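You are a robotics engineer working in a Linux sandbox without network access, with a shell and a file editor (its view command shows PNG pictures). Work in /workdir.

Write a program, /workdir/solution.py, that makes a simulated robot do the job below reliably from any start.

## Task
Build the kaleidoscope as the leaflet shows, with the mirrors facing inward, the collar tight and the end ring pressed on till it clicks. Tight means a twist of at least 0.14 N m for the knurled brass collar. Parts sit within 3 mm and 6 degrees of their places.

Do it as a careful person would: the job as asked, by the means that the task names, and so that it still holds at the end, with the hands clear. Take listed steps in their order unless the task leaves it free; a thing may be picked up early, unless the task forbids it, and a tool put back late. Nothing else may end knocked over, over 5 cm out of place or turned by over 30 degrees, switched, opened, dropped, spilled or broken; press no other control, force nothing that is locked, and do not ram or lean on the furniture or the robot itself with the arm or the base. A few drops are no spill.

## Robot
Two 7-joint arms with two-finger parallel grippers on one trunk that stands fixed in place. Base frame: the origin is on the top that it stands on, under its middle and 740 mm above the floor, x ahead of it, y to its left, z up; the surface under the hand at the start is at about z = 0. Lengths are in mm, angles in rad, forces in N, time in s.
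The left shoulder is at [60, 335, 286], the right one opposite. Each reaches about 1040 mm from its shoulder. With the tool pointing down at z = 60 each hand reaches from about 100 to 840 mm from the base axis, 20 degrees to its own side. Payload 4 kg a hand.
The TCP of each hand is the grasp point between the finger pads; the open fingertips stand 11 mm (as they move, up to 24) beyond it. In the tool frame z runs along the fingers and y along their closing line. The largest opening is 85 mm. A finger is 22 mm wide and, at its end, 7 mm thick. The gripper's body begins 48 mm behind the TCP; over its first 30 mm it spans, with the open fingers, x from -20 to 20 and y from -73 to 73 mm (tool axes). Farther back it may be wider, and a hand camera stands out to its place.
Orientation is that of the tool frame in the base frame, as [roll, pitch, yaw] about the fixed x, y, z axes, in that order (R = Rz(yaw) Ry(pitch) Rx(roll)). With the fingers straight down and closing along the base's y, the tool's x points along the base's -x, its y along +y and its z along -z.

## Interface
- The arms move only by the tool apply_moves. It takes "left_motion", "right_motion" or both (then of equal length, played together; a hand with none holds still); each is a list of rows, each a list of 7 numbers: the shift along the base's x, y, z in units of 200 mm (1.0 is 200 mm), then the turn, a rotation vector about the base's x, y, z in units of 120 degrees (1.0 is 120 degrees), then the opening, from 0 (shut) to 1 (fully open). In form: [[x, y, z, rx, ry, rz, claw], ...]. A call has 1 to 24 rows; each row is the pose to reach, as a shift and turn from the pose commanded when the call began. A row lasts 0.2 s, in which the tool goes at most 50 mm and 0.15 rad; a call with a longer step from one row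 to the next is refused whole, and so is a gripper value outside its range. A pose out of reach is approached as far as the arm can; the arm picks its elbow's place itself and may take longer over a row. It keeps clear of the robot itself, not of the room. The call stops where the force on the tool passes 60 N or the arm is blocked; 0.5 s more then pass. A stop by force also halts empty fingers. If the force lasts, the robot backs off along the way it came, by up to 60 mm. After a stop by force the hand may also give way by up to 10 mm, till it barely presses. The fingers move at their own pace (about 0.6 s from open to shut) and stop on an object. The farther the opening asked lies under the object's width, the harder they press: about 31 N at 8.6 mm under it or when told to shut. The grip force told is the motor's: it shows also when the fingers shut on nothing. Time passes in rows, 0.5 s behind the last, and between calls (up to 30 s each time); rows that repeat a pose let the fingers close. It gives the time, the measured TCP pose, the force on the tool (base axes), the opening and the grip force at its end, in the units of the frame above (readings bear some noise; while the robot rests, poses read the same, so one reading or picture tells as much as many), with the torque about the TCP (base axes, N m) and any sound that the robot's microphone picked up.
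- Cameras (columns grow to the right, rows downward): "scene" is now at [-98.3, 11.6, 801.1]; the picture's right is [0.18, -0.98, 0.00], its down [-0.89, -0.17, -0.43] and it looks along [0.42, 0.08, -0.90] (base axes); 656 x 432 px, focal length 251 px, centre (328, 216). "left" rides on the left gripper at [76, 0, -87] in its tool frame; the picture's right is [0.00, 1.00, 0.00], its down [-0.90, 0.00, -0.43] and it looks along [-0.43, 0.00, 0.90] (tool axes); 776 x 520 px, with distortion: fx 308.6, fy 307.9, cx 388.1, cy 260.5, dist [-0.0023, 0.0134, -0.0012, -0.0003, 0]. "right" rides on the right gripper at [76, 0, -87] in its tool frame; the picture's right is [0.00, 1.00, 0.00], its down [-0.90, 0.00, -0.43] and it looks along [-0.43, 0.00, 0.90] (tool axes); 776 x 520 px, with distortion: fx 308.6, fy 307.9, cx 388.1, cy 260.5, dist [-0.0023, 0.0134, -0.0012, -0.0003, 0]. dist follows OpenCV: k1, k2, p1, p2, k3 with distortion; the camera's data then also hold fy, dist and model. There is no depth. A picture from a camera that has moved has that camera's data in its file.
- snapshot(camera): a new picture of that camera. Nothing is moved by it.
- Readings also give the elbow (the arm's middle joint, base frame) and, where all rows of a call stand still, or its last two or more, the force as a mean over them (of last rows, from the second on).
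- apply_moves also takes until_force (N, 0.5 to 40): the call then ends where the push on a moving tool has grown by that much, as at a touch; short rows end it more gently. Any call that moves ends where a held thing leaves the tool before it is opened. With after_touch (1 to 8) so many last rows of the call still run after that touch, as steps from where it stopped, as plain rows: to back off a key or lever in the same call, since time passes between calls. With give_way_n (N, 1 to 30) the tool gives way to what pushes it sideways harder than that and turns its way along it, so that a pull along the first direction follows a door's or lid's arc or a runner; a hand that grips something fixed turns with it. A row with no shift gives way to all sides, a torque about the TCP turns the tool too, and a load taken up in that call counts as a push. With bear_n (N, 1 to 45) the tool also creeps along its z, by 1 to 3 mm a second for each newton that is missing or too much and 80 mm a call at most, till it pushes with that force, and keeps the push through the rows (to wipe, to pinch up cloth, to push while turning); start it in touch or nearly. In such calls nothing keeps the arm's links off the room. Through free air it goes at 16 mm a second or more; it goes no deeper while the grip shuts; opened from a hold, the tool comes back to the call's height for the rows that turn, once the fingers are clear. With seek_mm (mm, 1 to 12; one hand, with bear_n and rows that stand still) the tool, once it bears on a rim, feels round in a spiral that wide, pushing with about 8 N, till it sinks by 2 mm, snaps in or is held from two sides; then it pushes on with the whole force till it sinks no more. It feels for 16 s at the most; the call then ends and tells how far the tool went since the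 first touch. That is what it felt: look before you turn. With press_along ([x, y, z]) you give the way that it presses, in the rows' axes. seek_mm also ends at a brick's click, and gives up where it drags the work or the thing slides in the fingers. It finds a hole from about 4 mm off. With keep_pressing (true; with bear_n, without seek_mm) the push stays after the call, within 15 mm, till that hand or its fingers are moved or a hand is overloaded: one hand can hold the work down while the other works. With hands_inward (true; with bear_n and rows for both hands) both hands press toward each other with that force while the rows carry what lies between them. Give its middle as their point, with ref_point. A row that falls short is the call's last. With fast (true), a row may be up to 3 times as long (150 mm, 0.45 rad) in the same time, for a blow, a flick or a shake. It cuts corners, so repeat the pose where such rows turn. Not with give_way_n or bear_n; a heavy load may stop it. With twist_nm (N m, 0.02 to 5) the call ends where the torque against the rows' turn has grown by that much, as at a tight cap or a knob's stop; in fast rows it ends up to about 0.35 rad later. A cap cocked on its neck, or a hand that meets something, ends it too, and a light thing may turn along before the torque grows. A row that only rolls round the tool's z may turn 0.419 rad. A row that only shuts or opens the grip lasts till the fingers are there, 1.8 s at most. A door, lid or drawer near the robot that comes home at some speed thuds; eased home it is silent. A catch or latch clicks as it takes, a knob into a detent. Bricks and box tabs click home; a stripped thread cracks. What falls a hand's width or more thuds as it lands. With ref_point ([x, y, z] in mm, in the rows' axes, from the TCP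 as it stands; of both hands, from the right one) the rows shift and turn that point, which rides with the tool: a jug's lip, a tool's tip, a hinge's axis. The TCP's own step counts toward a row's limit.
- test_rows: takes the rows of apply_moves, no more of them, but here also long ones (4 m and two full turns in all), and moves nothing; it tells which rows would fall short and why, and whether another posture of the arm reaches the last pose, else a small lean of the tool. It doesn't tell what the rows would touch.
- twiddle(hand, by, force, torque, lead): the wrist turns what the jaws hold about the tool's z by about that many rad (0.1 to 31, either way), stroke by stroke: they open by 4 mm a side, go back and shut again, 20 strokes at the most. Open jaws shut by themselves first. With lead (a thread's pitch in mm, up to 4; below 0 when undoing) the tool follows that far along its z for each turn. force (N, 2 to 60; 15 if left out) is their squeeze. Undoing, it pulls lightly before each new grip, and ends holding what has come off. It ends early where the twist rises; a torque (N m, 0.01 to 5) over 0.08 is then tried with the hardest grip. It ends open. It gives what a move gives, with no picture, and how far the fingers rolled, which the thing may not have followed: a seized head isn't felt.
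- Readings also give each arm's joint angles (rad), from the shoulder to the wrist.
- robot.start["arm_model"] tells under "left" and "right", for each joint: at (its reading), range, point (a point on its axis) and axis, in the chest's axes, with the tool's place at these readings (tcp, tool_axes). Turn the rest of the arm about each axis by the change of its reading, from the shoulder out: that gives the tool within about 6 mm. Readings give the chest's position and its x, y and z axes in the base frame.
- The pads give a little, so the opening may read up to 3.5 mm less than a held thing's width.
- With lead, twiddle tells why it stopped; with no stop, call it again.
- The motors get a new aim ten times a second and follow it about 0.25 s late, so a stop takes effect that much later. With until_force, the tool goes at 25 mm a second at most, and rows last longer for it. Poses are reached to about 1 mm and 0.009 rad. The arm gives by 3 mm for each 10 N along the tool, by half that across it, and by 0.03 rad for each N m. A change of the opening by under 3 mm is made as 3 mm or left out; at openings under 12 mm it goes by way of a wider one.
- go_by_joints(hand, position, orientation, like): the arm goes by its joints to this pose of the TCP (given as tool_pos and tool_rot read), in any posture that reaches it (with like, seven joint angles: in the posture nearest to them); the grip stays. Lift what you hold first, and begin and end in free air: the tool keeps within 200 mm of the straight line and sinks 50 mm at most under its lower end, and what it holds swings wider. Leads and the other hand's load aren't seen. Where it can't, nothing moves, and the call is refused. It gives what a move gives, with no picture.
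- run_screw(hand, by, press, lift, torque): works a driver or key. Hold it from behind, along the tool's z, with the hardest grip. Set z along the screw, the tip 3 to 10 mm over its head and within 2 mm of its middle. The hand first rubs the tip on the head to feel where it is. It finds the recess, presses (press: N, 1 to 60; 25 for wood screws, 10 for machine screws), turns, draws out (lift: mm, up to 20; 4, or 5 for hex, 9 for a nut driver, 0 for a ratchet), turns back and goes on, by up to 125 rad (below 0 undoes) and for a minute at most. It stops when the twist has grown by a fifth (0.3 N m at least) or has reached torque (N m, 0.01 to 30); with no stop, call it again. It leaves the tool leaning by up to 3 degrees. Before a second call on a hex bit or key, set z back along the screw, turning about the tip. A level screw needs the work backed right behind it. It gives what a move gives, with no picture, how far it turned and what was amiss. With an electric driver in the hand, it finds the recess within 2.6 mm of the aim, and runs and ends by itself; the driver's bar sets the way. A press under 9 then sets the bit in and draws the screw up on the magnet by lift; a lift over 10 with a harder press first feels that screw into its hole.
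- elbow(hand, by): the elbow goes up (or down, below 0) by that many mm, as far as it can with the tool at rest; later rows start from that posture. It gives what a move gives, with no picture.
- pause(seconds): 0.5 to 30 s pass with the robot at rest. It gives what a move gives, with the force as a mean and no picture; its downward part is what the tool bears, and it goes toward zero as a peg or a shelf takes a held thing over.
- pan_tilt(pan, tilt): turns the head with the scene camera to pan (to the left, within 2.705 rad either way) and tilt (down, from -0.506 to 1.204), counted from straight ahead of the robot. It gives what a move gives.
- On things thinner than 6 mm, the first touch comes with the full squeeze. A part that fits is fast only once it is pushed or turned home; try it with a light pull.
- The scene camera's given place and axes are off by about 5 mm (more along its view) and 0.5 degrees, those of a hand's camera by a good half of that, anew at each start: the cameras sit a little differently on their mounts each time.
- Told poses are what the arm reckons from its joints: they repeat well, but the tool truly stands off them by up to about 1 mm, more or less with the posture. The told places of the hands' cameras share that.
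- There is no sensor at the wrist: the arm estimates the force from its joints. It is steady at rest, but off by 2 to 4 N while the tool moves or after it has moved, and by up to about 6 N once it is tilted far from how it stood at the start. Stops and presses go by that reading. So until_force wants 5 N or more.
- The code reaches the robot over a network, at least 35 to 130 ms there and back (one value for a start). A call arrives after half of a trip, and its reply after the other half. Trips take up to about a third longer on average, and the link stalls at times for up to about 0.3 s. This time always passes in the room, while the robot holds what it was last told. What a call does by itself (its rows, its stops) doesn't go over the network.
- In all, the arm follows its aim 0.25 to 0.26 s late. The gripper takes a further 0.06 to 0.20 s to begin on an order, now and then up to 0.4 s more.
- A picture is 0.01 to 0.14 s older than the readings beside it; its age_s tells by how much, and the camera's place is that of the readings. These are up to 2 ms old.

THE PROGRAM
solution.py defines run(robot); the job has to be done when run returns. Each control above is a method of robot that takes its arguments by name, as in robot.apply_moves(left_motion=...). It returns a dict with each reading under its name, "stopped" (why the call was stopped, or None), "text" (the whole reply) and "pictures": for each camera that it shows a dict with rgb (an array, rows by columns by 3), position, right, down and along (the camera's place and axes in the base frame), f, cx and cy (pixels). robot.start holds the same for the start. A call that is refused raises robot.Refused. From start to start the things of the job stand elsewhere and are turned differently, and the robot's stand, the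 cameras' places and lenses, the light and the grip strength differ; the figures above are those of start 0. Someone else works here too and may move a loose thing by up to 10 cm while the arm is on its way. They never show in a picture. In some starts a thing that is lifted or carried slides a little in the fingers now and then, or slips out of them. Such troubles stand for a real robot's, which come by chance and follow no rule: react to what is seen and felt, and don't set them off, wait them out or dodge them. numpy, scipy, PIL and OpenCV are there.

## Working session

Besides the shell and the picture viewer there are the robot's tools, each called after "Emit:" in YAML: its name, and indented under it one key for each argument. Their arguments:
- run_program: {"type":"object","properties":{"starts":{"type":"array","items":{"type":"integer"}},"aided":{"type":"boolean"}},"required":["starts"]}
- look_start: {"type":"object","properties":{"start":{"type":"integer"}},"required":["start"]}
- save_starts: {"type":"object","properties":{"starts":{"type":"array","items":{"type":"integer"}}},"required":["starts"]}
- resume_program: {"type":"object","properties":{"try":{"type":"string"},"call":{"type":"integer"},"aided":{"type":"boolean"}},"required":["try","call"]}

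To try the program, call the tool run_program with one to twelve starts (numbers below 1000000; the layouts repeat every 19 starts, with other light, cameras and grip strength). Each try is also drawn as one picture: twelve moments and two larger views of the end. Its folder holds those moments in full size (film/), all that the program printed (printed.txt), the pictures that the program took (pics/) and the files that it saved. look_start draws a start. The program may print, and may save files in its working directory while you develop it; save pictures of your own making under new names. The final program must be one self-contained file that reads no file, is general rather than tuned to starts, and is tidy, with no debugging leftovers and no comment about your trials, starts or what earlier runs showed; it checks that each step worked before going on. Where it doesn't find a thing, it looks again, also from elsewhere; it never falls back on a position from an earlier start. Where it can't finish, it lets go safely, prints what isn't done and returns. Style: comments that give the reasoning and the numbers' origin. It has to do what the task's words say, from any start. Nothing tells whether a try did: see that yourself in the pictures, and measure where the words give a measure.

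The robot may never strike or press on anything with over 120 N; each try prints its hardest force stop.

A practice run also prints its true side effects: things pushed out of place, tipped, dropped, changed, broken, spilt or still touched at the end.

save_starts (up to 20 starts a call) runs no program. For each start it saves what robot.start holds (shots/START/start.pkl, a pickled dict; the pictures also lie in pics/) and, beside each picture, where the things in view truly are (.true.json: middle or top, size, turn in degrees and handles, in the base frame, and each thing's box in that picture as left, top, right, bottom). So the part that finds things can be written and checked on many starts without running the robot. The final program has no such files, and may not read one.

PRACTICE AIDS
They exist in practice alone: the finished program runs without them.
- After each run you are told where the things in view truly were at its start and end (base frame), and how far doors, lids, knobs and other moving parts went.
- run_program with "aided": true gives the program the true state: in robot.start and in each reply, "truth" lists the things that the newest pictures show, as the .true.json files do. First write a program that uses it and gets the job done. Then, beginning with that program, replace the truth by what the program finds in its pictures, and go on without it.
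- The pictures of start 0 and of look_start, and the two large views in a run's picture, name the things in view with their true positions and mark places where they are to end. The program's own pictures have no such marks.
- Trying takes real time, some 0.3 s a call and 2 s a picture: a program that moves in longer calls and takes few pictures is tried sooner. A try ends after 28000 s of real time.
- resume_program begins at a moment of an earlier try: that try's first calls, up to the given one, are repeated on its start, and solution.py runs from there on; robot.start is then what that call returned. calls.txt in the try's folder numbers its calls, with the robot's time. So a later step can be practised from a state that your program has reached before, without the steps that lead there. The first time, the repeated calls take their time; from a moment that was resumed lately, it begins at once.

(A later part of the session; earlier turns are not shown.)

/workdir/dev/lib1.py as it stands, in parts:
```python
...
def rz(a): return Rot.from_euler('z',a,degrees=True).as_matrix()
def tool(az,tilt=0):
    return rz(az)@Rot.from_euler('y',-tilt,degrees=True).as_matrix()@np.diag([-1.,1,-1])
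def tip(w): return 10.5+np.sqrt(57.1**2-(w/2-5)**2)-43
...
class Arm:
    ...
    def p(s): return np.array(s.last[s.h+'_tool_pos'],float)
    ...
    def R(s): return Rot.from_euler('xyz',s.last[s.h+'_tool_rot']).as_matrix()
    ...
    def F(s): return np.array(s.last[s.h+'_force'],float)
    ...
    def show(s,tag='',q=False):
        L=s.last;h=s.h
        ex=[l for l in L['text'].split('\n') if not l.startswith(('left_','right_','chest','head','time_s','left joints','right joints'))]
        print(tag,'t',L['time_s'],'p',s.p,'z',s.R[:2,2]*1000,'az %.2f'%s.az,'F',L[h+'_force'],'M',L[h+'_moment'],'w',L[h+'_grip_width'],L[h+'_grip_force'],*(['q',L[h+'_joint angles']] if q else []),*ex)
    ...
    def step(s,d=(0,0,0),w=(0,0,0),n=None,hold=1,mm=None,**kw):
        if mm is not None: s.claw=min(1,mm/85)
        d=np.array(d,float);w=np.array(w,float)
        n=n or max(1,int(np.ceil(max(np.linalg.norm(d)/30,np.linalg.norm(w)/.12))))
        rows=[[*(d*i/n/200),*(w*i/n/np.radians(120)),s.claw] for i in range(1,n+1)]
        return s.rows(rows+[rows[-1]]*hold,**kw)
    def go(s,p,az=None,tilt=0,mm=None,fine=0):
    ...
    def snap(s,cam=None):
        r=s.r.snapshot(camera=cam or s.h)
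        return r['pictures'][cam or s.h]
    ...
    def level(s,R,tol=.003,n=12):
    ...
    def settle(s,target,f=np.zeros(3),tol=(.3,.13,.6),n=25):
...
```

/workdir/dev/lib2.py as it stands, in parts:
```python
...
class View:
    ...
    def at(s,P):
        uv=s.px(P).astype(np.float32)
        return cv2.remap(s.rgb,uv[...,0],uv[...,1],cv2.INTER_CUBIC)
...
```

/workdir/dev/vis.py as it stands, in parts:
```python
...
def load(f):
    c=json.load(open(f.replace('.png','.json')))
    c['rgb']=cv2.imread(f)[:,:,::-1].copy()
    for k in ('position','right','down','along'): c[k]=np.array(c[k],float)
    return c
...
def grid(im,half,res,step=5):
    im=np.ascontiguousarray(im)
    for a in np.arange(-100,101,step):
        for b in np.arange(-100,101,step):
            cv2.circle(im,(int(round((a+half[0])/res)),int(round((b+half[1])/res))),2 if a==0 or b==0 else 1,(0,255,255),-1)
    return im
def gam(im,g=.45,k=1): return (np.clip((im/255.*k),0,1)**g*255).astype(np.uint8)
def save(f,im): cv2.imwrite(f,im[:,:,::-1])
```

Emit:
resume_program:
  try: "011_start0"
  call: 248

```text
start 0: the program ran to its end; ended at 396 s after 38 calls; force stops 0; side effects: none; picture: runs/012_start0/film.png
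truly, at the start (base frame, mm): mirror strip middle [424.0, 403.0, 81.0], turned -135.0 degrees; mirror strip middle [378.0, 357.0, 81.0], turned -135.0 degrees; mirror strip middle [332.0, 311.0, 81.0], turned -135.0 degrees; clear round pane middle [180.0, 152.0, 40.0], turned -45.0 degrees; glass chip dish middle [113.0, 85.0, 28.0], turned -45.0 degrees; frosted round pane middle [244.0, 88.0, 40.0], turned -45.0 degrees; knurled brass collar middle [453.0, 283.0, 35.0], turned -45.0 degrees; red end ring middle [177.0, 21.0, 32.0], turned -45.0 degrees; kaleidoscope barrel middle [276.0, 219.0, 81.0], turned -135.0 degrees; kaleidoscope leaflet middle [534.0, 87.0, 133.0], turned -137.0 degrees
truly, at the end (base frame, mm): mirror strip middle [268.0, 228.0, 93.0], turned 44.0 degrees; mirror strip middle [287.0, 222.0, 93.0], turned -76.0 degrees; mirror strip middle [273.0, 208.0, 93.0], turned 164.0 degrees; clear round pane middle [181.0, 152.0, 40.0], turned -45.0 degrees; glass chip dish middle [113.0, 85.0, 28.0], turned -45.0 degrees; frosted round pane middle [244.0, 88.0, 40.0], turned -45.0 degrees; knurled brass collar middle [276.0, 219.0, 151.0], turned -78.0 degrees; red end ring middle [177.0, 21.0, 32.0], turned -45.0 degrees; kaleidoscope barrel middle [276.0, 219.0, 81.0], turned -136.0 degrees; kaleidoscope work board middle [301.0, 194.0, 24.0], turned -135.0 degrees; kaleidoscope leaflet middle [534.0, 87.0, 133.0], turned -137.0 degrees
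  level 0 [ 2.54 -0.29  1.4 ]
  settle 1 [-0.33  0.09  0.  ]
1.0 0.03 0.8 | 2.8 -0.04 1.7 | 4.3 0.04 0.6 | 5.8 -0.05 -0.3 | 7.3 0.00 -0.6 | 8.6 0.08 2.3 | 10.1 0.06 0.3 | 11.5 0.10 0.7 | 13.0 0.06 0.6 | 14.5 0.03 0.9 | 16.3 -0.09 1.0 | 17.8 0.00 0.8 | 19.2 -0.02 1.4 | 20.7 -0.03 1.0 | 22.2 0.02 1.5 | 23.7 0.07 1.3 | 25.0 -0.01 0.2 | 26.5 0.07 -0.1 | 28.0 -0.09 -1.3 | 29.8 0.00 -0.1 | 31.0 0.12 -0.1 | 32.8 -0.01 -0.5 | 34.3 0.02 0.9 | 35.6 0.14 0.8 | 37.1 0.01 -0.7 | 38.6 0.03 0.2 | 40.0 0.12 1.1 | 41.9 -0.01 0.0 | 43.0 -0.02 0.5 | 44.9 -0.05 1.9 | end t 394.2 p [276.8 219.3 158.9] z [-5.01 -5.58] az -180.11 F [-1.0, -0.9, 1.9] M [0.27, 0.03, -0.05] w 54.8 31.1
open t 395.6 p [277.1 219.1 158.9] z [-4.01 -5.58] az -180.11 F [-0.7, -2.0, 1.6] M [0.43, -0.3, -0.08] w 68.3 0.1
```

```bash
cd /workdir; cat dev/lib1.py dev/lib2.py > solution.py; cat >> solution.py <<'E'
def run(robot):
    A=Arm(robot,'left')
    for i in range(2):
        A.last=robot.twiddle(hand='left',by=16 if i==0 else 1,force=20,torque=.22,lead=1.5);A.show('tw',1)
        print({k:v for k,v in A.last.items() if not k.startswith(('left_','right_','text','chest'))})
        A.snap()
    A.claw=68/85
    A.step(mm=0,hold=1);a0=A.az
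    for i in range(8):
        A.step(w=[0,0,-np.radians(1.)],n=1,hold=2)
        print('%.1f %.2f %.1f |'%((a0-A.az+180)%360-180,A.last['left_moment'][2],A.F[2]),end=' ')
    A.step(mm=68,hold=1);A.show('open')
E
```

```text
(no output)
```

Emit:
resume_program:
  try: "010_start0"
  call: 202

```text
start 0: the program ran to its end; ended at 354 s after 14 calls; force stops 0; side effects: none; picture: runs/013_start0/film.png
truly, at the start (base frame, mm): mirror strip middle [424.0, 403.0, 81.0], turned -135.0 degrees; mirror strip middle [378.0, 357.0, 81.0], turned -135.0 degrees; mirror strip middle [332.0, 311.0, 81.0], turned -135.0 degrees; clear round pane middle [180.0, 152.0, 40.0], turned -45.0 degrees; glass chip dish middle [113.0, 85.0, 28.0], turned -45.0 degrees; frosted round pane middle [244.0, 88.0, 40.0], turned -45.0 degrees; knurled brass collar middle [453.0, 283.0, 35.0], turned -45.0 degrees; red end ring middle [177.0, 21.0, 32.0], turned -45.0 degrees; kaleidoscope barrel middle [276.0, 219.0, 81.0], turned -135.0 degrees; kaleidoscope leaflet middle [534.0, 87.0, 133.0], turned -137.0 degrees
truly, at the end (base frame, mm): mirror strip middle [268.0, 228.0, 93.0], turned 44.0 degrees; mirror strip middle [287.0, 222.0, 93.0], turned -76.0 degrees; mirror strip middle [273.0, 208.0, 93.0], turned 164.0 degrees; clear round pane middle [180.0, 152.0, 40.0], turned -45.0 degrees; glass chip dish middle [113.0, 85.0, 28.0], turned -45.0 degrees; frosted round pane middle [244.0, 88.0, 40.0], turned -45.0 degrees; knurled brass collar middle [276.0, 219.0, 150.0], turned 53.0 degrees; red end ring middle [177.0, 21.0, 32.0], turned -45.0 degrees; kaleidoscope barrel middle [276.0, 219.0, 81.0], turned -136.0 degrees; kaleidoscope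 work board middle [301.0, 194.0, 24.0], turned -135.0 degrees; kaleidoscope leaflet middle [534.0, 87.0, 133.0], turned -137.0 degrees
tw t 335.4 p [275.9 218.9 160.8] z [ 7.95 10.59] az 28.11 F [0.1, -2.8, 0.9] M [0.58, -0.28, 0.0] w 70.3 0.1 q [-0.497, 0.213, -1.112, 2.313, 0.3, 0.756, 1.824] fingers rolled: 16.005 strokes: 6
{'stopped': None, 'time_s': 335.4, 'head pan, tilt': [0.185, 1.126], 'fingers rolled': 16.005, 'strokes': 6, 'pictures': {}}
tw t 341.9 p [275.8 218.8 160.6] z [ 7.89 10.02] az -29.20 F [1.3, -0.6, 0.6] M [-0.03, -0.08, 0.09] w 70.3 0.1 q [-0.654, 0.424, -1.449, 2.309, 0.581, 0.869, 2.464] fingers rolled: 0.995 strokes: 1
{'stopped': None, 'time_s': 341.9, 'head pan, tilt': [0.185, 1.126], 'fingers rolled': 0.995, 'strokes': 1, 'pictures': {}}
1.0 -0.07 0.4 | 2.0 -0.10 -0.4 | 3.0 -0.06 0.8 | 3.9 0.15 0.7 | 5.0 -0.01 0.7 | 5.9 0.05 1.4 | 7.2 -0.11 0.7 | 8.1 -0.06 1.7 | open t 354.3 p [275.9 218.9 160.6] z [7.99 7.23] az -37.16 F [1.2, -1.3, 1.8] M [0.27, 0.02, -0.09] w 68.3 0.1
```

```bash
cd /workdir; cat dev/lib1.py dev/lib2.py > solution.py; cat >> solution.py <<'E'
def run(robot):
    A=Arm(robot,'left')
    for i in range(3):
        A.last=robot.twiddle(hand='left',by=8,force=20,torque=.22,lead=1.5);A.show('tw',1)
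        print({k:v for k,v in A.last.items() if not k.startswith(('left_','right_','text','chest'))})
        if A.last['fingers rolled']<7.5: break
    A.claw=68/85;A.snap()
    A.go(A.p,225,mm=68)
    A.step(mm=0,hold=1);a0=A.az;A.snap()
    for i in range(30):
        A.step(w=[0,0,-np.radians(1.)],n=1,hold=2)
        print('%.1f %.2f |'%((a0-A.az+180)%360-180,A.last['left_moment'][2]),end=' ')
        if 'crack' in A.last['text'] or 'sound' in A.last['text']: A.show('SOUND')
    A.snap();A.step(mm=68,hold=1);A.show('open')
E
```

```text
(no output)
```

Emit:
resume_program:
  try: "013_start0"
  call: 216

```text
start 0: the program ran to its end; ended at 423 s after 37 calls; force stops 0; side effects: none; picture: runs/014_start0/film.png
truly, at the start (base frame, mm): mirror strip middle [424.0, 403.0, 81.0], turned -135.0 degrees; mirror strip middle [378.0, 357.0, 81.0], turned -135.0 degrees; mirror strip middle [332.0, 311.0, 81.0], turned -135.0 degrees; clear round pane middle [180.0, 152.0, 40.0], turned -45.0 degrees; glass chip dish middle [113.0, 85.0, 28.0], turned -45.0 degrees; frosted round pane middle [244.0, 88.0, 40.0], turned -45.0 degrees; knurled brass collar middle [453.0, 283.0, 35.0], turned -45.0 degrees; red end ring middle [177.0, 21.0, 32.0], turned -45.0 degrees; kaleidoscope barrel middle [276.0, 219.0, 81.0], turned -135.0 degrees; kaleidoscope leaflet middle [534.0, 87.0, 133.0], turned -137.0 degrees
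truly, at the end (base frame, mm): mirror strip middle [268.0, 228.0, 93.0], turned 44.0 degrees; mirror strip middle [287.0, 222.0, 93.0], turned -76.0 degrees; mirror strip middle [273.0, 208.0, 93.0], turned 164.0 degrees; clear round pane middle [180.0, 152.0, 40.0], turned -45.0 degrees; glass chip dish middle [113.0, 85.0, 28.0], turned -45.0 degrees; frosted round pane middle [244.0, 88.0, 40.0], turned -45.0 degrees; knurled brass collar middle [276.0, 219.0, 150.0], turned -46.0 degrees; red end ring middle [177.0, 21.0, 32.0], turned -45.0 degrees; kaleidoscope barrel middle [276.0, 219.0, 81.0], turned -136.0 degrees; kaleidoscope work board middle [301.0, 194.0, 24.0], turned -135.0 degrees; kaleidoscope leaflet middle [534.0, 87.0, 133.0], turned -137.0 degrees
tw t 379.1 p [275.9 218.7 160.3] z [1.68 9.54] az -258.21 F [-0.1, -1.5, 0.5] M [0.34, -0.08, -0.09] w 71.0 0.2 q [-0.387, 0.18, -0.967, 2.311, 0.232, 0.747, 0.62] fingers rolled: 1.658 strokes: 3 stopped: the twist at the wrist rose to the torque asked for
{'stopped': 'the twist at the wrist rose to the torque asked for', 'time_s': 379.1, 'head pan, tilt': [0.185, 1.126], 'fingers rolled': 1.658, 'strokes': 3, 'pictures': {}}
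0.5 -0.08 | 1.6 0.06 | 2.4 0.18 | 3.0 0.51 | 4.1 0.34 | 4.8 0.54 | 5.9 0.42 | 7.1 0.49 | 8.3 0.19 | 9.5 0.20 | 10.2 0.22 | 11.5 0.00 | 11.7 0.33 | 12.9 0.56 | 13.6 0.77 | 14.3 0.82 | 15.7 0.70 | 16.3 0.77 | 17.5 0.74 | 18.8 0.48 | 19.7 0.55 | 20.7 0.51 | 21.8 0.60 | 22.9 0.64 | 23.9 0.55 | 25.2 0.34 | 25.9 0.49 | 27.0 0.60 | 27.9 0.55 | 29.1 0.34 | open t 422.7 p [275.9 219.4 161. ] z [1.82 0.92] az -164.82 F [0.4, -1.4, 0.7] M [0.29, -0.02, 0.0] w 68.3 0.0
```

```bash
cd /workdir; cat dev/lib1.py dev/lib2.py > solution.py; cat >> solution.py <<'E'
def run(robot):
    A=Arm(robot,'left')
    yaw=-45
    B=np.array([276.33,219.,0])
    W=lambda x,y,z:B+rz(yaw)@[x,y,z]
    az=yaw+270
    A.go(W(0,0,200),az,mm=85)
    for x,y,z in ((0,0,165),(-20,-115,41),(70,-115,42),(70,-210,44),(-20,-210,37)):
        az=yaw+(270 if x==y else 135 if y==-115 else 180)
        if (x,y)==(-20,-115): az=yaw+180
        A.go([*A.p[:2],220]);A.go(W(x,y,220),az)
        A.go(W(x,y,z+30)+rz(az)@[76 if y>-200 else 60,0,0],az);A.show('o',1);A.snap()
        A.go(W(x,y,z+20),az);A.go(W(x,y,z+5),az);A.show('s');A.snap()
E
```

```text
(no output)
```

Emit:
resume_program:
  try: "014_start0"
  call: 253

```text
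start 0: the program ran to its end; ended at 466 s after 36 calls; force stops 1, the hardest at 64 N; side effects: none; picture: runs/015_start0/film.png
truly, at the start (base frame, mm): mirror strip middle [424.0, 403.0, 81.0], turned -135.0 degrees; mirror strip middle [378.0, 357.0, 81.0], turned -135.0 degrees; mirror strip middle [332.0, 311.0, 81.0], turned -135.0 degrees; clear round pane middle [180.0, 152.0, 40.0], turned -45.0 degrees; glass chip dish middle [113.0, 85.0, 28.0], turned -45.0 degrees; frosted round pane middle [244.0, 88.0, 40.0], turned -45.0 degrees; knurled brass collar middle [453.0, 283.0, 35.0], turned -45.0 degrees; red end ring middle [177.0, 21.0, 32.0], turned -45.0 degrees; kaleidoscope barrel middle [276.0, 219.0, 81.0], turned -135.0 degrees; kaleidoscope leaflet middle [534.0, 87.0, 133.0], turned -137.0 degrees
truly, at the end (base frame, mm): mirror strip middle [287.0, 223.0, 93.0], turned -75.0 degrees; clear round pane middle [180.0, 152.0, 40.0], turned -45.0 degrees; glass chip dish middle [113.0, 85.0, 28.0], turned -45.0 degrees; frosted round pane middle [244.0, 88.0, 40.0], turned -45.0 degrees; knurled brass collar middle [276.0, 219.0, 150.0], turned -16.0 degrees; red end ring middle [177.0, 21.0, 32.0], turned -45.0 degrees; kaleidoscope barrel middle [276.0, 219.0, 81.0], turned -135.0 degrees; kaleidoscope work board middle [301.0, 194.0, 24.0], turned -135.0 degrees; kaleidoscope leaflet middle [534.0, 87.0, 133.0], turned -137.0 degrees
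o t 428.0 p [222.  165.6 195.2] z [-2.54  2.54] az -135.02 F [1.2, -0.5, 0.0] M [0.11, 0.24, -0.05] w 85.1 0.0 q [0.061, -0.003, -0.712, 2.271, -0.002, 0.878, -1.557]
s t 430.3 p [275.9 218.4 170. ] z [-3.95  3.96] az -135.08 F [0.2, -1.0, 1.9] M [0.31, 0.1, 0.03] w 85.1 0.0
o t 436.6 p [150.7 182.1 136.4] z [-1.13  0.29] az -225.21 F [0.4, -1.7, 1.5] M [0.25, 0.12, 0.0] w 85.1 0.0 q [-0.014, 0.044, -1.026, 2.529, 0.063, 0.593, -0.278] left hand out of reach, approached as far as the arm can: row 3 (row 3: joint 4 at its end (1 is at the shoulder); short by 6.0 mm and 0.0 rad)
s t 441.4 p [165.5 166.  102.4] z [-8.9   6.66] az -225.03 F [0.5, -1.0, 0.3] M [0.21, -0.07, -0.02] w 85.1 0.0 left hand out of reach, approached as far as the arm can: row 1 (row 1: joint 4 at its end (1 is at the shoulder); short by 24.0 mm and 0.0 rad)
o t 447.0 p [245.  162.   79.2] z [ 8.66 29.98] az 89.86 F [1.7, -6.7, 21.3] M [1.58, -0.22, 0.17] w 85.1 0.1 q [-0.119, 1.152, -1.648, 2.405, 1.216, 1.342, -0.681]
STOP stopped in row 3 (left hand): the force on the tool passed its limit at 64 N (the readings are from after the stop); the commanded pose is now the measured one
s t 449.4 p [243.9  88.1  47.2] z [-0.41  4.  ] az -269.90 F [0.9, -0.3, 1.5] M [0.08, -0.13, -0.2] w 85.1 0.1 stops so far: 1, the hardest at 64 N
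o t 455.4 p [135.   63.6  74.3] z [-3.95 -1.14] az -224.86 F [-1.0, -1.7, 0.8] M [0.23, -0.19, 0.08] w 85.1 0.0 q [0.449, 0.815, -1.267, 2.342, 1.114, 0.88, -1.719] stops so far: 1, the hardest at 64 N
s t 457.7 p [176.8  21.2  48.9] z [2.53 2.55] az -224.86 F [0.9, -2.5, 0.8] M [0.54, 0.09, 0.1] w 85.1 0.1 stops so far: 1, the hardest at 64 N
o t 463.3 p [ 75.3 122.2  82.8] z [1.12 3.96] az -224.86 F [0.2, -0.7, 1.3] M [0.12, 0.0, -0.04] w 85.1 0.1 q [0.562, 0.817, -1.459, 2.529, 1.141, 0.922, -2.115] left hand out of reach, approached as far as the arm can: row 5 (row 5: joint 4 at its end (1 is at the shoulder); short by 17.0 mm and 0.0 rad) stops so far: 1, the hardest at 64 N
s t 465.6 p [113.1  84.5  42.3] z [ 0.29 -2.54] az -224.98 F [0.5, -1.9, 0.5] M [0.56, 0.0, 0.04] w 85.1 0.1 stops so far: 1, the hardest at 64 N
```

```bash
cd /workdir; cat > t2.py <<'E'
import sys,glob;sys.path.insert(0,'dev')
from vis import *
exec(open('dev/lib1.py').read());exec(open('dev/lib2.py').read())
m=np.array([-0.03,0.05,2.9,-2.16e-3,-1.5e-3,-2.63e-3]);B=np.array([276.33,219.,0]);W=lambda x,y,z:B+rz(-45)@[x,y,z]
F=sorted(glob.glob('runs/015*/pics/*left.png'))[-10:];print(F)
o=[]
for i,t in enumerate(((0,0,165),(-20,-115,41),(70,-115,42),(70,-210,44),(-20,-210,36.5))):
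    col=[]
    for f in F[2*i:2*i+2]:
        v=View(load(f),m);ey=-v.R[:,0]*[1,1,0];ex=np.cross(ey,[0,0,1])
        a=np.arange(-35,35.01,.18)
        im=v.at(W(*t)+a[None,:,None]*ey+a[:,None,None]*np.cross([0,0,1],ey)*-1)
        col.append(grid(gam(np.clip(im,0,255),.6,1.3 if i<4 else 3),(35,35),.18))
    o.append(np.vstack(col))
save('pics/a.png',np.hstack(o))
E
python3 t2.py
```

```text
['runs/015_start0/pics/303_left.png', 'runs/015_start0/pics/306_left.png', 'runs/015_start0/pics/310_left.png', 'runs/015_start0/pics/313_left.png', 'runs/015_start0/pics/318_left.png', 'runs/015_start0/pics/321_left.png', 'runs/015_start0/pics/325_left.png', 'runs/015_start0/pics/328_left.png', 'runs/015_start0/pics/332_left.png', 'runs/015_start0/pics/335_left.png']
```

View /workdir/pics/a.png

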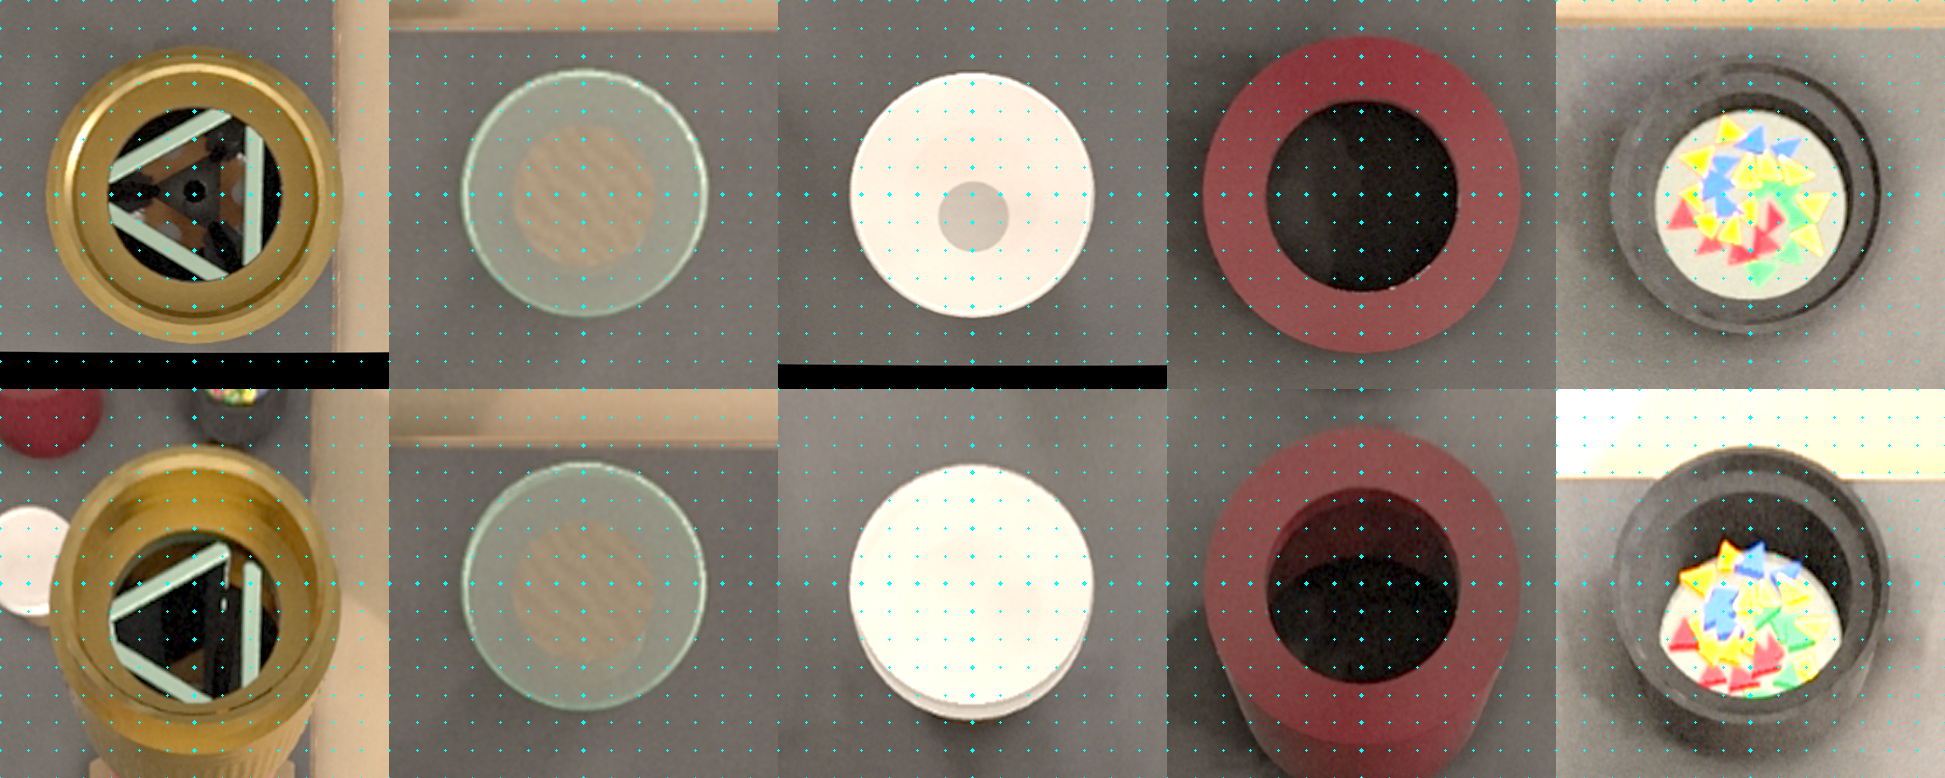

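```bash
cd /workdir; cat dev/lib1.py dev/lib2.py > solution.py; cat >> solution.py <<'E'
def run(robot):
    A=Arm(robot,'left')
    yaw=-45
    B=np.array([276.33,219.,0])
    W=lambda x,y,z:B+rz(yaw)@[x,y,z]
    az=yaw+180
    A.go(W(0,0,240),A.az,mm=85)
    for name,x,y,zb,h,w,t,xc,d,seat in (('clear',-20,-115,38,1.5,44,14,4,2.4,165),('dish',-20,-210,20,11,50,10,0,5,165),('frost',70,-115,38,2,44,0,0,2.6,178),('ring',70,-210,20,16,57,0,0,9,178)):
        R=tool(az,t);f=np.array([xc,0,tip(w)-d]);c=W(x,y,zb+h)
        A.go([*A.p[:2],240],az,t,mm=w+16);A.go([*(c-R@f)[:2],240],az,t)
        A.go(c-R@f+[0,0,35],az,t);A.snap();A.go(c-R@f,az,t);A.level(R);A.settle(c,f,tol=(.4,.4,.4));A.show('at',1);A.snap()
        A.step(mm=0,hold=1);A.show('grip');f=A.R.T@(c-A.p);f[1]=0;A.snap()
        A.step([0,0,20]);A.go([*A.p[:2],240],az,t);A.snap()
        top=W(0,0,seat+h)
        A.go([*(top-R@f)[:2],240],az,t);A.go(top-R@f+[0,0,22]+rz(az)@[45,0,0],az,t);A.snap()
        A.go(top-R@f+[0,0,8],az,t);A.level(R);A.settle(top+[0,0,5],f,tol=(.2,.2,.6));A.snap()
        A.step([0,0,-24],n=24,hold=0,until_force=5);A.show('down');print(name,'bottom at',(A.p+A.R@f)-[0,0,h]);A.snap()
        if name=='ring':
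            for k in range(5):
                A.step([0,0,-2],n=2,hold=1);A.show('push')
                if A.F[2]>28: break
        A.step(mm=w+10,hold=1);A.show('open');A.step([0,0,15]);A.snap()
        A.go(top-R@f+[0,0,30]+rz(az)@[60,0,0],az,t);A.snap()
E
```

```text
(no output)
```

Emit:
resume_program:
  try: "014_start0"
  call: 253

```text
start 0: the program ran to its end; ended at 563 s after 131 calls; force stops 0; side effects: none; picture: runs/016_start0/film.png
truly, at the start (base frame, mm): mirror strip middle [424.0, 403.0, 81.0], turned -135.0 degrees; mirror strip middle [378.0, 357.0, 81.0], turned -135.0 degrees; mirror strip middle [332.0, 311.0, 81.0], turned -135.0 degrees; clear round pane middle [180.0, 152.0, 40.0], turned -45.0 degrees; glass chip dish middle [113.0, 85.0, 28.0], turned -45.0 degrees; frosted round pane middle [244.0, 88.0, 40.0], turned -45.0 degrees; knurled brass collar middle [453.0, 283.0, 35.0], turned -45.0 degrees; red end ring middle [177.0, 21.0, 32.0], turned -45.0 degrees; kaleidoscope barrel middle [276.0, 219.0, 81.0], turned -135.0 degrees; kaleidoscope leaflet middle [534.0, 87.0, 133.0], turned -137.0 degrees
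truly, at the end (base frame, mm): clear round pane middle [275.0, 218.0, 159.0], turned -46.0 degrees; glass chip dish middle [275.0, 219.0, 169.0], turned -45.0 degrees; frosted round pane middle [276.0, 220.0, 177.0], turned -45.0 degrees; knurled brass collar middle [276.0, 219.0, 150.0], turned -46.0 degrees; red end ring middle [276.0, 219.0, 172.0], turned -45.0 degrees; kaleidoscope barrel middle [276.0, 219.0, 81.0], turned -136.0 degrees; kaleidoscope work board middle [301.0, 194.0, 24.0], turned -135.0 degrees; kaleidoscope leaflet middle [534.0, 87.0, 133.0], turned -137.0 degrees
ged by as much as was asked; the commanded pose now lies on the row's line, as far along as the tool got
dish bottom at [276.3  219.03 160.7 ]
open t 485.1 p [278.3 217.1 187.2] z [-124.54  120.28] az -224.84 F [-0.1, -1.1, 1.1] M [0.35, -0.18, 0.16] w 60.4 0.1
  level 3 [ 0.28  2.54 -2.4 ]
  settle 1 [ 0.19  0.25 -0.01]
at t 498.3 p [244.5  88.5  59.4] z [ 2.54 -0.28] az -224.86 F [0.2, -1.6, 0.3] M [0.37, -0.01, 0.04] w 60.4 0.1 q [0.483, 0.548, -0.578, 2.286, 0.679, 0.475, -0.827]
grip t 500.3 p [244.5  88.5  59.6] z [ 2.54 -0.28] az -224.86 F [0.1, -1.6, 0.5] M [0.37, -0.02, 0.03] w 43.9 30.1
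  level 0 [1.13 1.7  1.6 ]
  settle 1 [ 0.08 -0.16 -0.6 ]
down t 511.2 p [276.5 219.2 199.2] z [ 0.28 -2.54] az -225.09 F [1.3, -2.0, 1.9] M [0.32, 0.29, 0.04] w 43.9 30.9 stopped in row 9 (left hand): the force on the tool changed by as much as was asked; the commanded pose now lies on the row's line, as far along as the tool got
frost bottom at [276.64 219.02 177.6 ]
open t 512.6 p [276.5 219.2 199.1] z [ 0.28 -2.54] az -225.09 F [1.5, -2.3, 1.2] M [0.37, 0.3, 0.04] w 54.5 0.0
  level 1 [-1.84 -2.41  1.6 ]
  settle 0 [-0.3   0.32 -0.04]
at t 522.8 p [177.8  21.   46.5] z [-2.41  1.84] az -225.09 F [-0.2, -1.6, 0.4] M [0.24, -0.15, 0.03] w 73.6 0.1 q [0.702, 0.663, -0.696, 2.206, 0.833, 0.56, -1.246]
grip t 524.8 p [177.8  21.   46.5] z [-2.41  1.84] az -225.09 F [0.3, -2.1, 0.8] M [0.36, -0.06, 0.03] w 57.1 30.9
  level 2 [ 0.42 -0.42 -1.4 ]
  settle 9 [ 0.18 -0.17 -0.1 ]
down t 551.9 p [276.7 218.7 187.8] z [-1.83  0.99] az -224.92 F [1.7, -1.0, 1.1] M [0.27, 0.09, 0.02] w 57.1 30.8 stopped in row 24 (left hand): the force on the tool changed by as much as was asked; the commanded pose now lies on the row's line, as far along as the tool got
ring bottom at [276.47 218.93 161.3 ]
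push t 553.3 p [277.1 218.7 187.7] z [-1.83  0.99] az -224.92 F [0.6, 0.2, 7.2] M [0.2, 0.12, 0.02] w 57.1 30.3
push t 554.5 p [277.2 218.4 187.6] z [-0.29  2.54] az -224.98 F [0.7, 1.4, 13.4] M [0.25, 0.13, 0.03] w 57.1 30.6
push t 555.7 p [277.5 218.4 187.2] z [1.13 1.13] az -224.98 F [0.0, -0.5, 19.8] M [0.16, 0.29, 0.03] w 57.1 30.9
push t 556.9 p [277.1 218.1 185.8] z [1.12 1.13] az -224.92 F [-3.5, -0.7, 20.9] M [0.02, 0.01, -0.01] w 57.1 30.9 heard: snap
push t 558.1 p [277.3 217.9 184.3] z [-1.83  0.99] az -224.98 F [-3.9, -0.4, 21.9] M [0.15, 0.14, 0.12] w 57.1 30.4
open t 560.1 p [276.9 218.  184.3] z [-0.42 -0.42] az -224.98 F [1.0, -1.4, 0.5] M [0.23, 0.16, 0.03] w 67.7 0.1
```

```bash
cd /workdir; cat runs/016*/printed.txt | grep -v 'level\|settle' | sed 's/(left hand).*asked.*//' | cut -c1-260 | head -12; cat > t2.py <<'E'
import sys,glob;sys.path.insert(0,'dev')
from vis import *
F=sorted(glob.glob('runs/016*/pics/*left.png'))[-36:]
rows=[]
for k in range(4):
    rows.append(np.hstack([load(f)['rgb'][::-1,::-1][90:480,270:510] for f in F[9*k+1:9*k+9]]))
save('pics/a.png',np.vstack(rows))
E
python3 t2.py
```

```text
at t 432.1 p [181.8 151.   59.8] z [-173.73  170.66] az -224.84 F [0.0, 0.2, 0.7] M [0.09, -0.12, 0.01] w 60.4 0.0 q [0.461, 0.574, -0.614, 2.334, 0.452, 0.62, -0.658]
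grip t 434.0 p [182.1 151.1  59.3] z [-169.94  171.72] az -224.94 F [0.2, 0.1, 0.6] M [-0.11, -0.01, -0.03] w 43.9 30.7
down t 455.1 p [277.6 217.7 188.7] z [-168.4   170.51] az -225.00 F [1.5, -1.8, 1.2] M [0.31, 0.15, 0.07] w 43.9 30.8 stopped in row 6 
clear bottom at [276.67 218.67 167.4 ]
open t 456.4 p [277.7 217.7 188.6] z [-169.81  169.1 ] az -224.97 F [1.5, -1.8, 0.7] M [0.33, 0.15, 0.07] w 54.5 0.1
at t 467.1 p [115.5  82.4  46.5] z [-124.41  121.81] az -224.90 F [1.3, -1.9, -1.3] M [0.38, 0.21, -0.02] w 66.3 0.0 q [0.792, 0.616, -0.616, 2.311, 0.515, 0.518, -1.037]
grip t 469.1 p [115.5  82.5  46.5] z [-124.41  121.81] az -224.90 F [0.1, -1.2, 0.8] M [0.14, -0.07, 0.02] w 50.5 30.9
down t 483.8 p [278.3 217.1 187.2] z [-124.54  120.28] az -224.84 F [-0.1, -1.2, 1.8] M [0.36, -0.14, 0.15] w 50.5 30.4 stopped in row 13 
dish bottom at [276.3  219.03 160.7 ]
open t 485.1 p [278.3 217.1 187.2] z [-124.54  120.28] az -224.84 F [-0.1, -1.1, 1.1] M [0.35, -0.18, 0.16] w 60.4 0.1
at t 498.3 p [244.5  88.5  59.4] z [ 2.54 -0.28] az -224.86 F [0.2, -1.6, 0.3] M [0.37, -0.01, 0.04] w 60.4 0.1 q [0.483, 0.548, -0.578, 2.286, 0.679, 0.475, -0.827]
grip t 500.3 p [244.5  88.5  59.6] z [ 2.54 -0.28] az -224.86 F [0.1, -1.6, 0.5] M [0.37, -0.02, 0.03] w 43.9 30.1
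```

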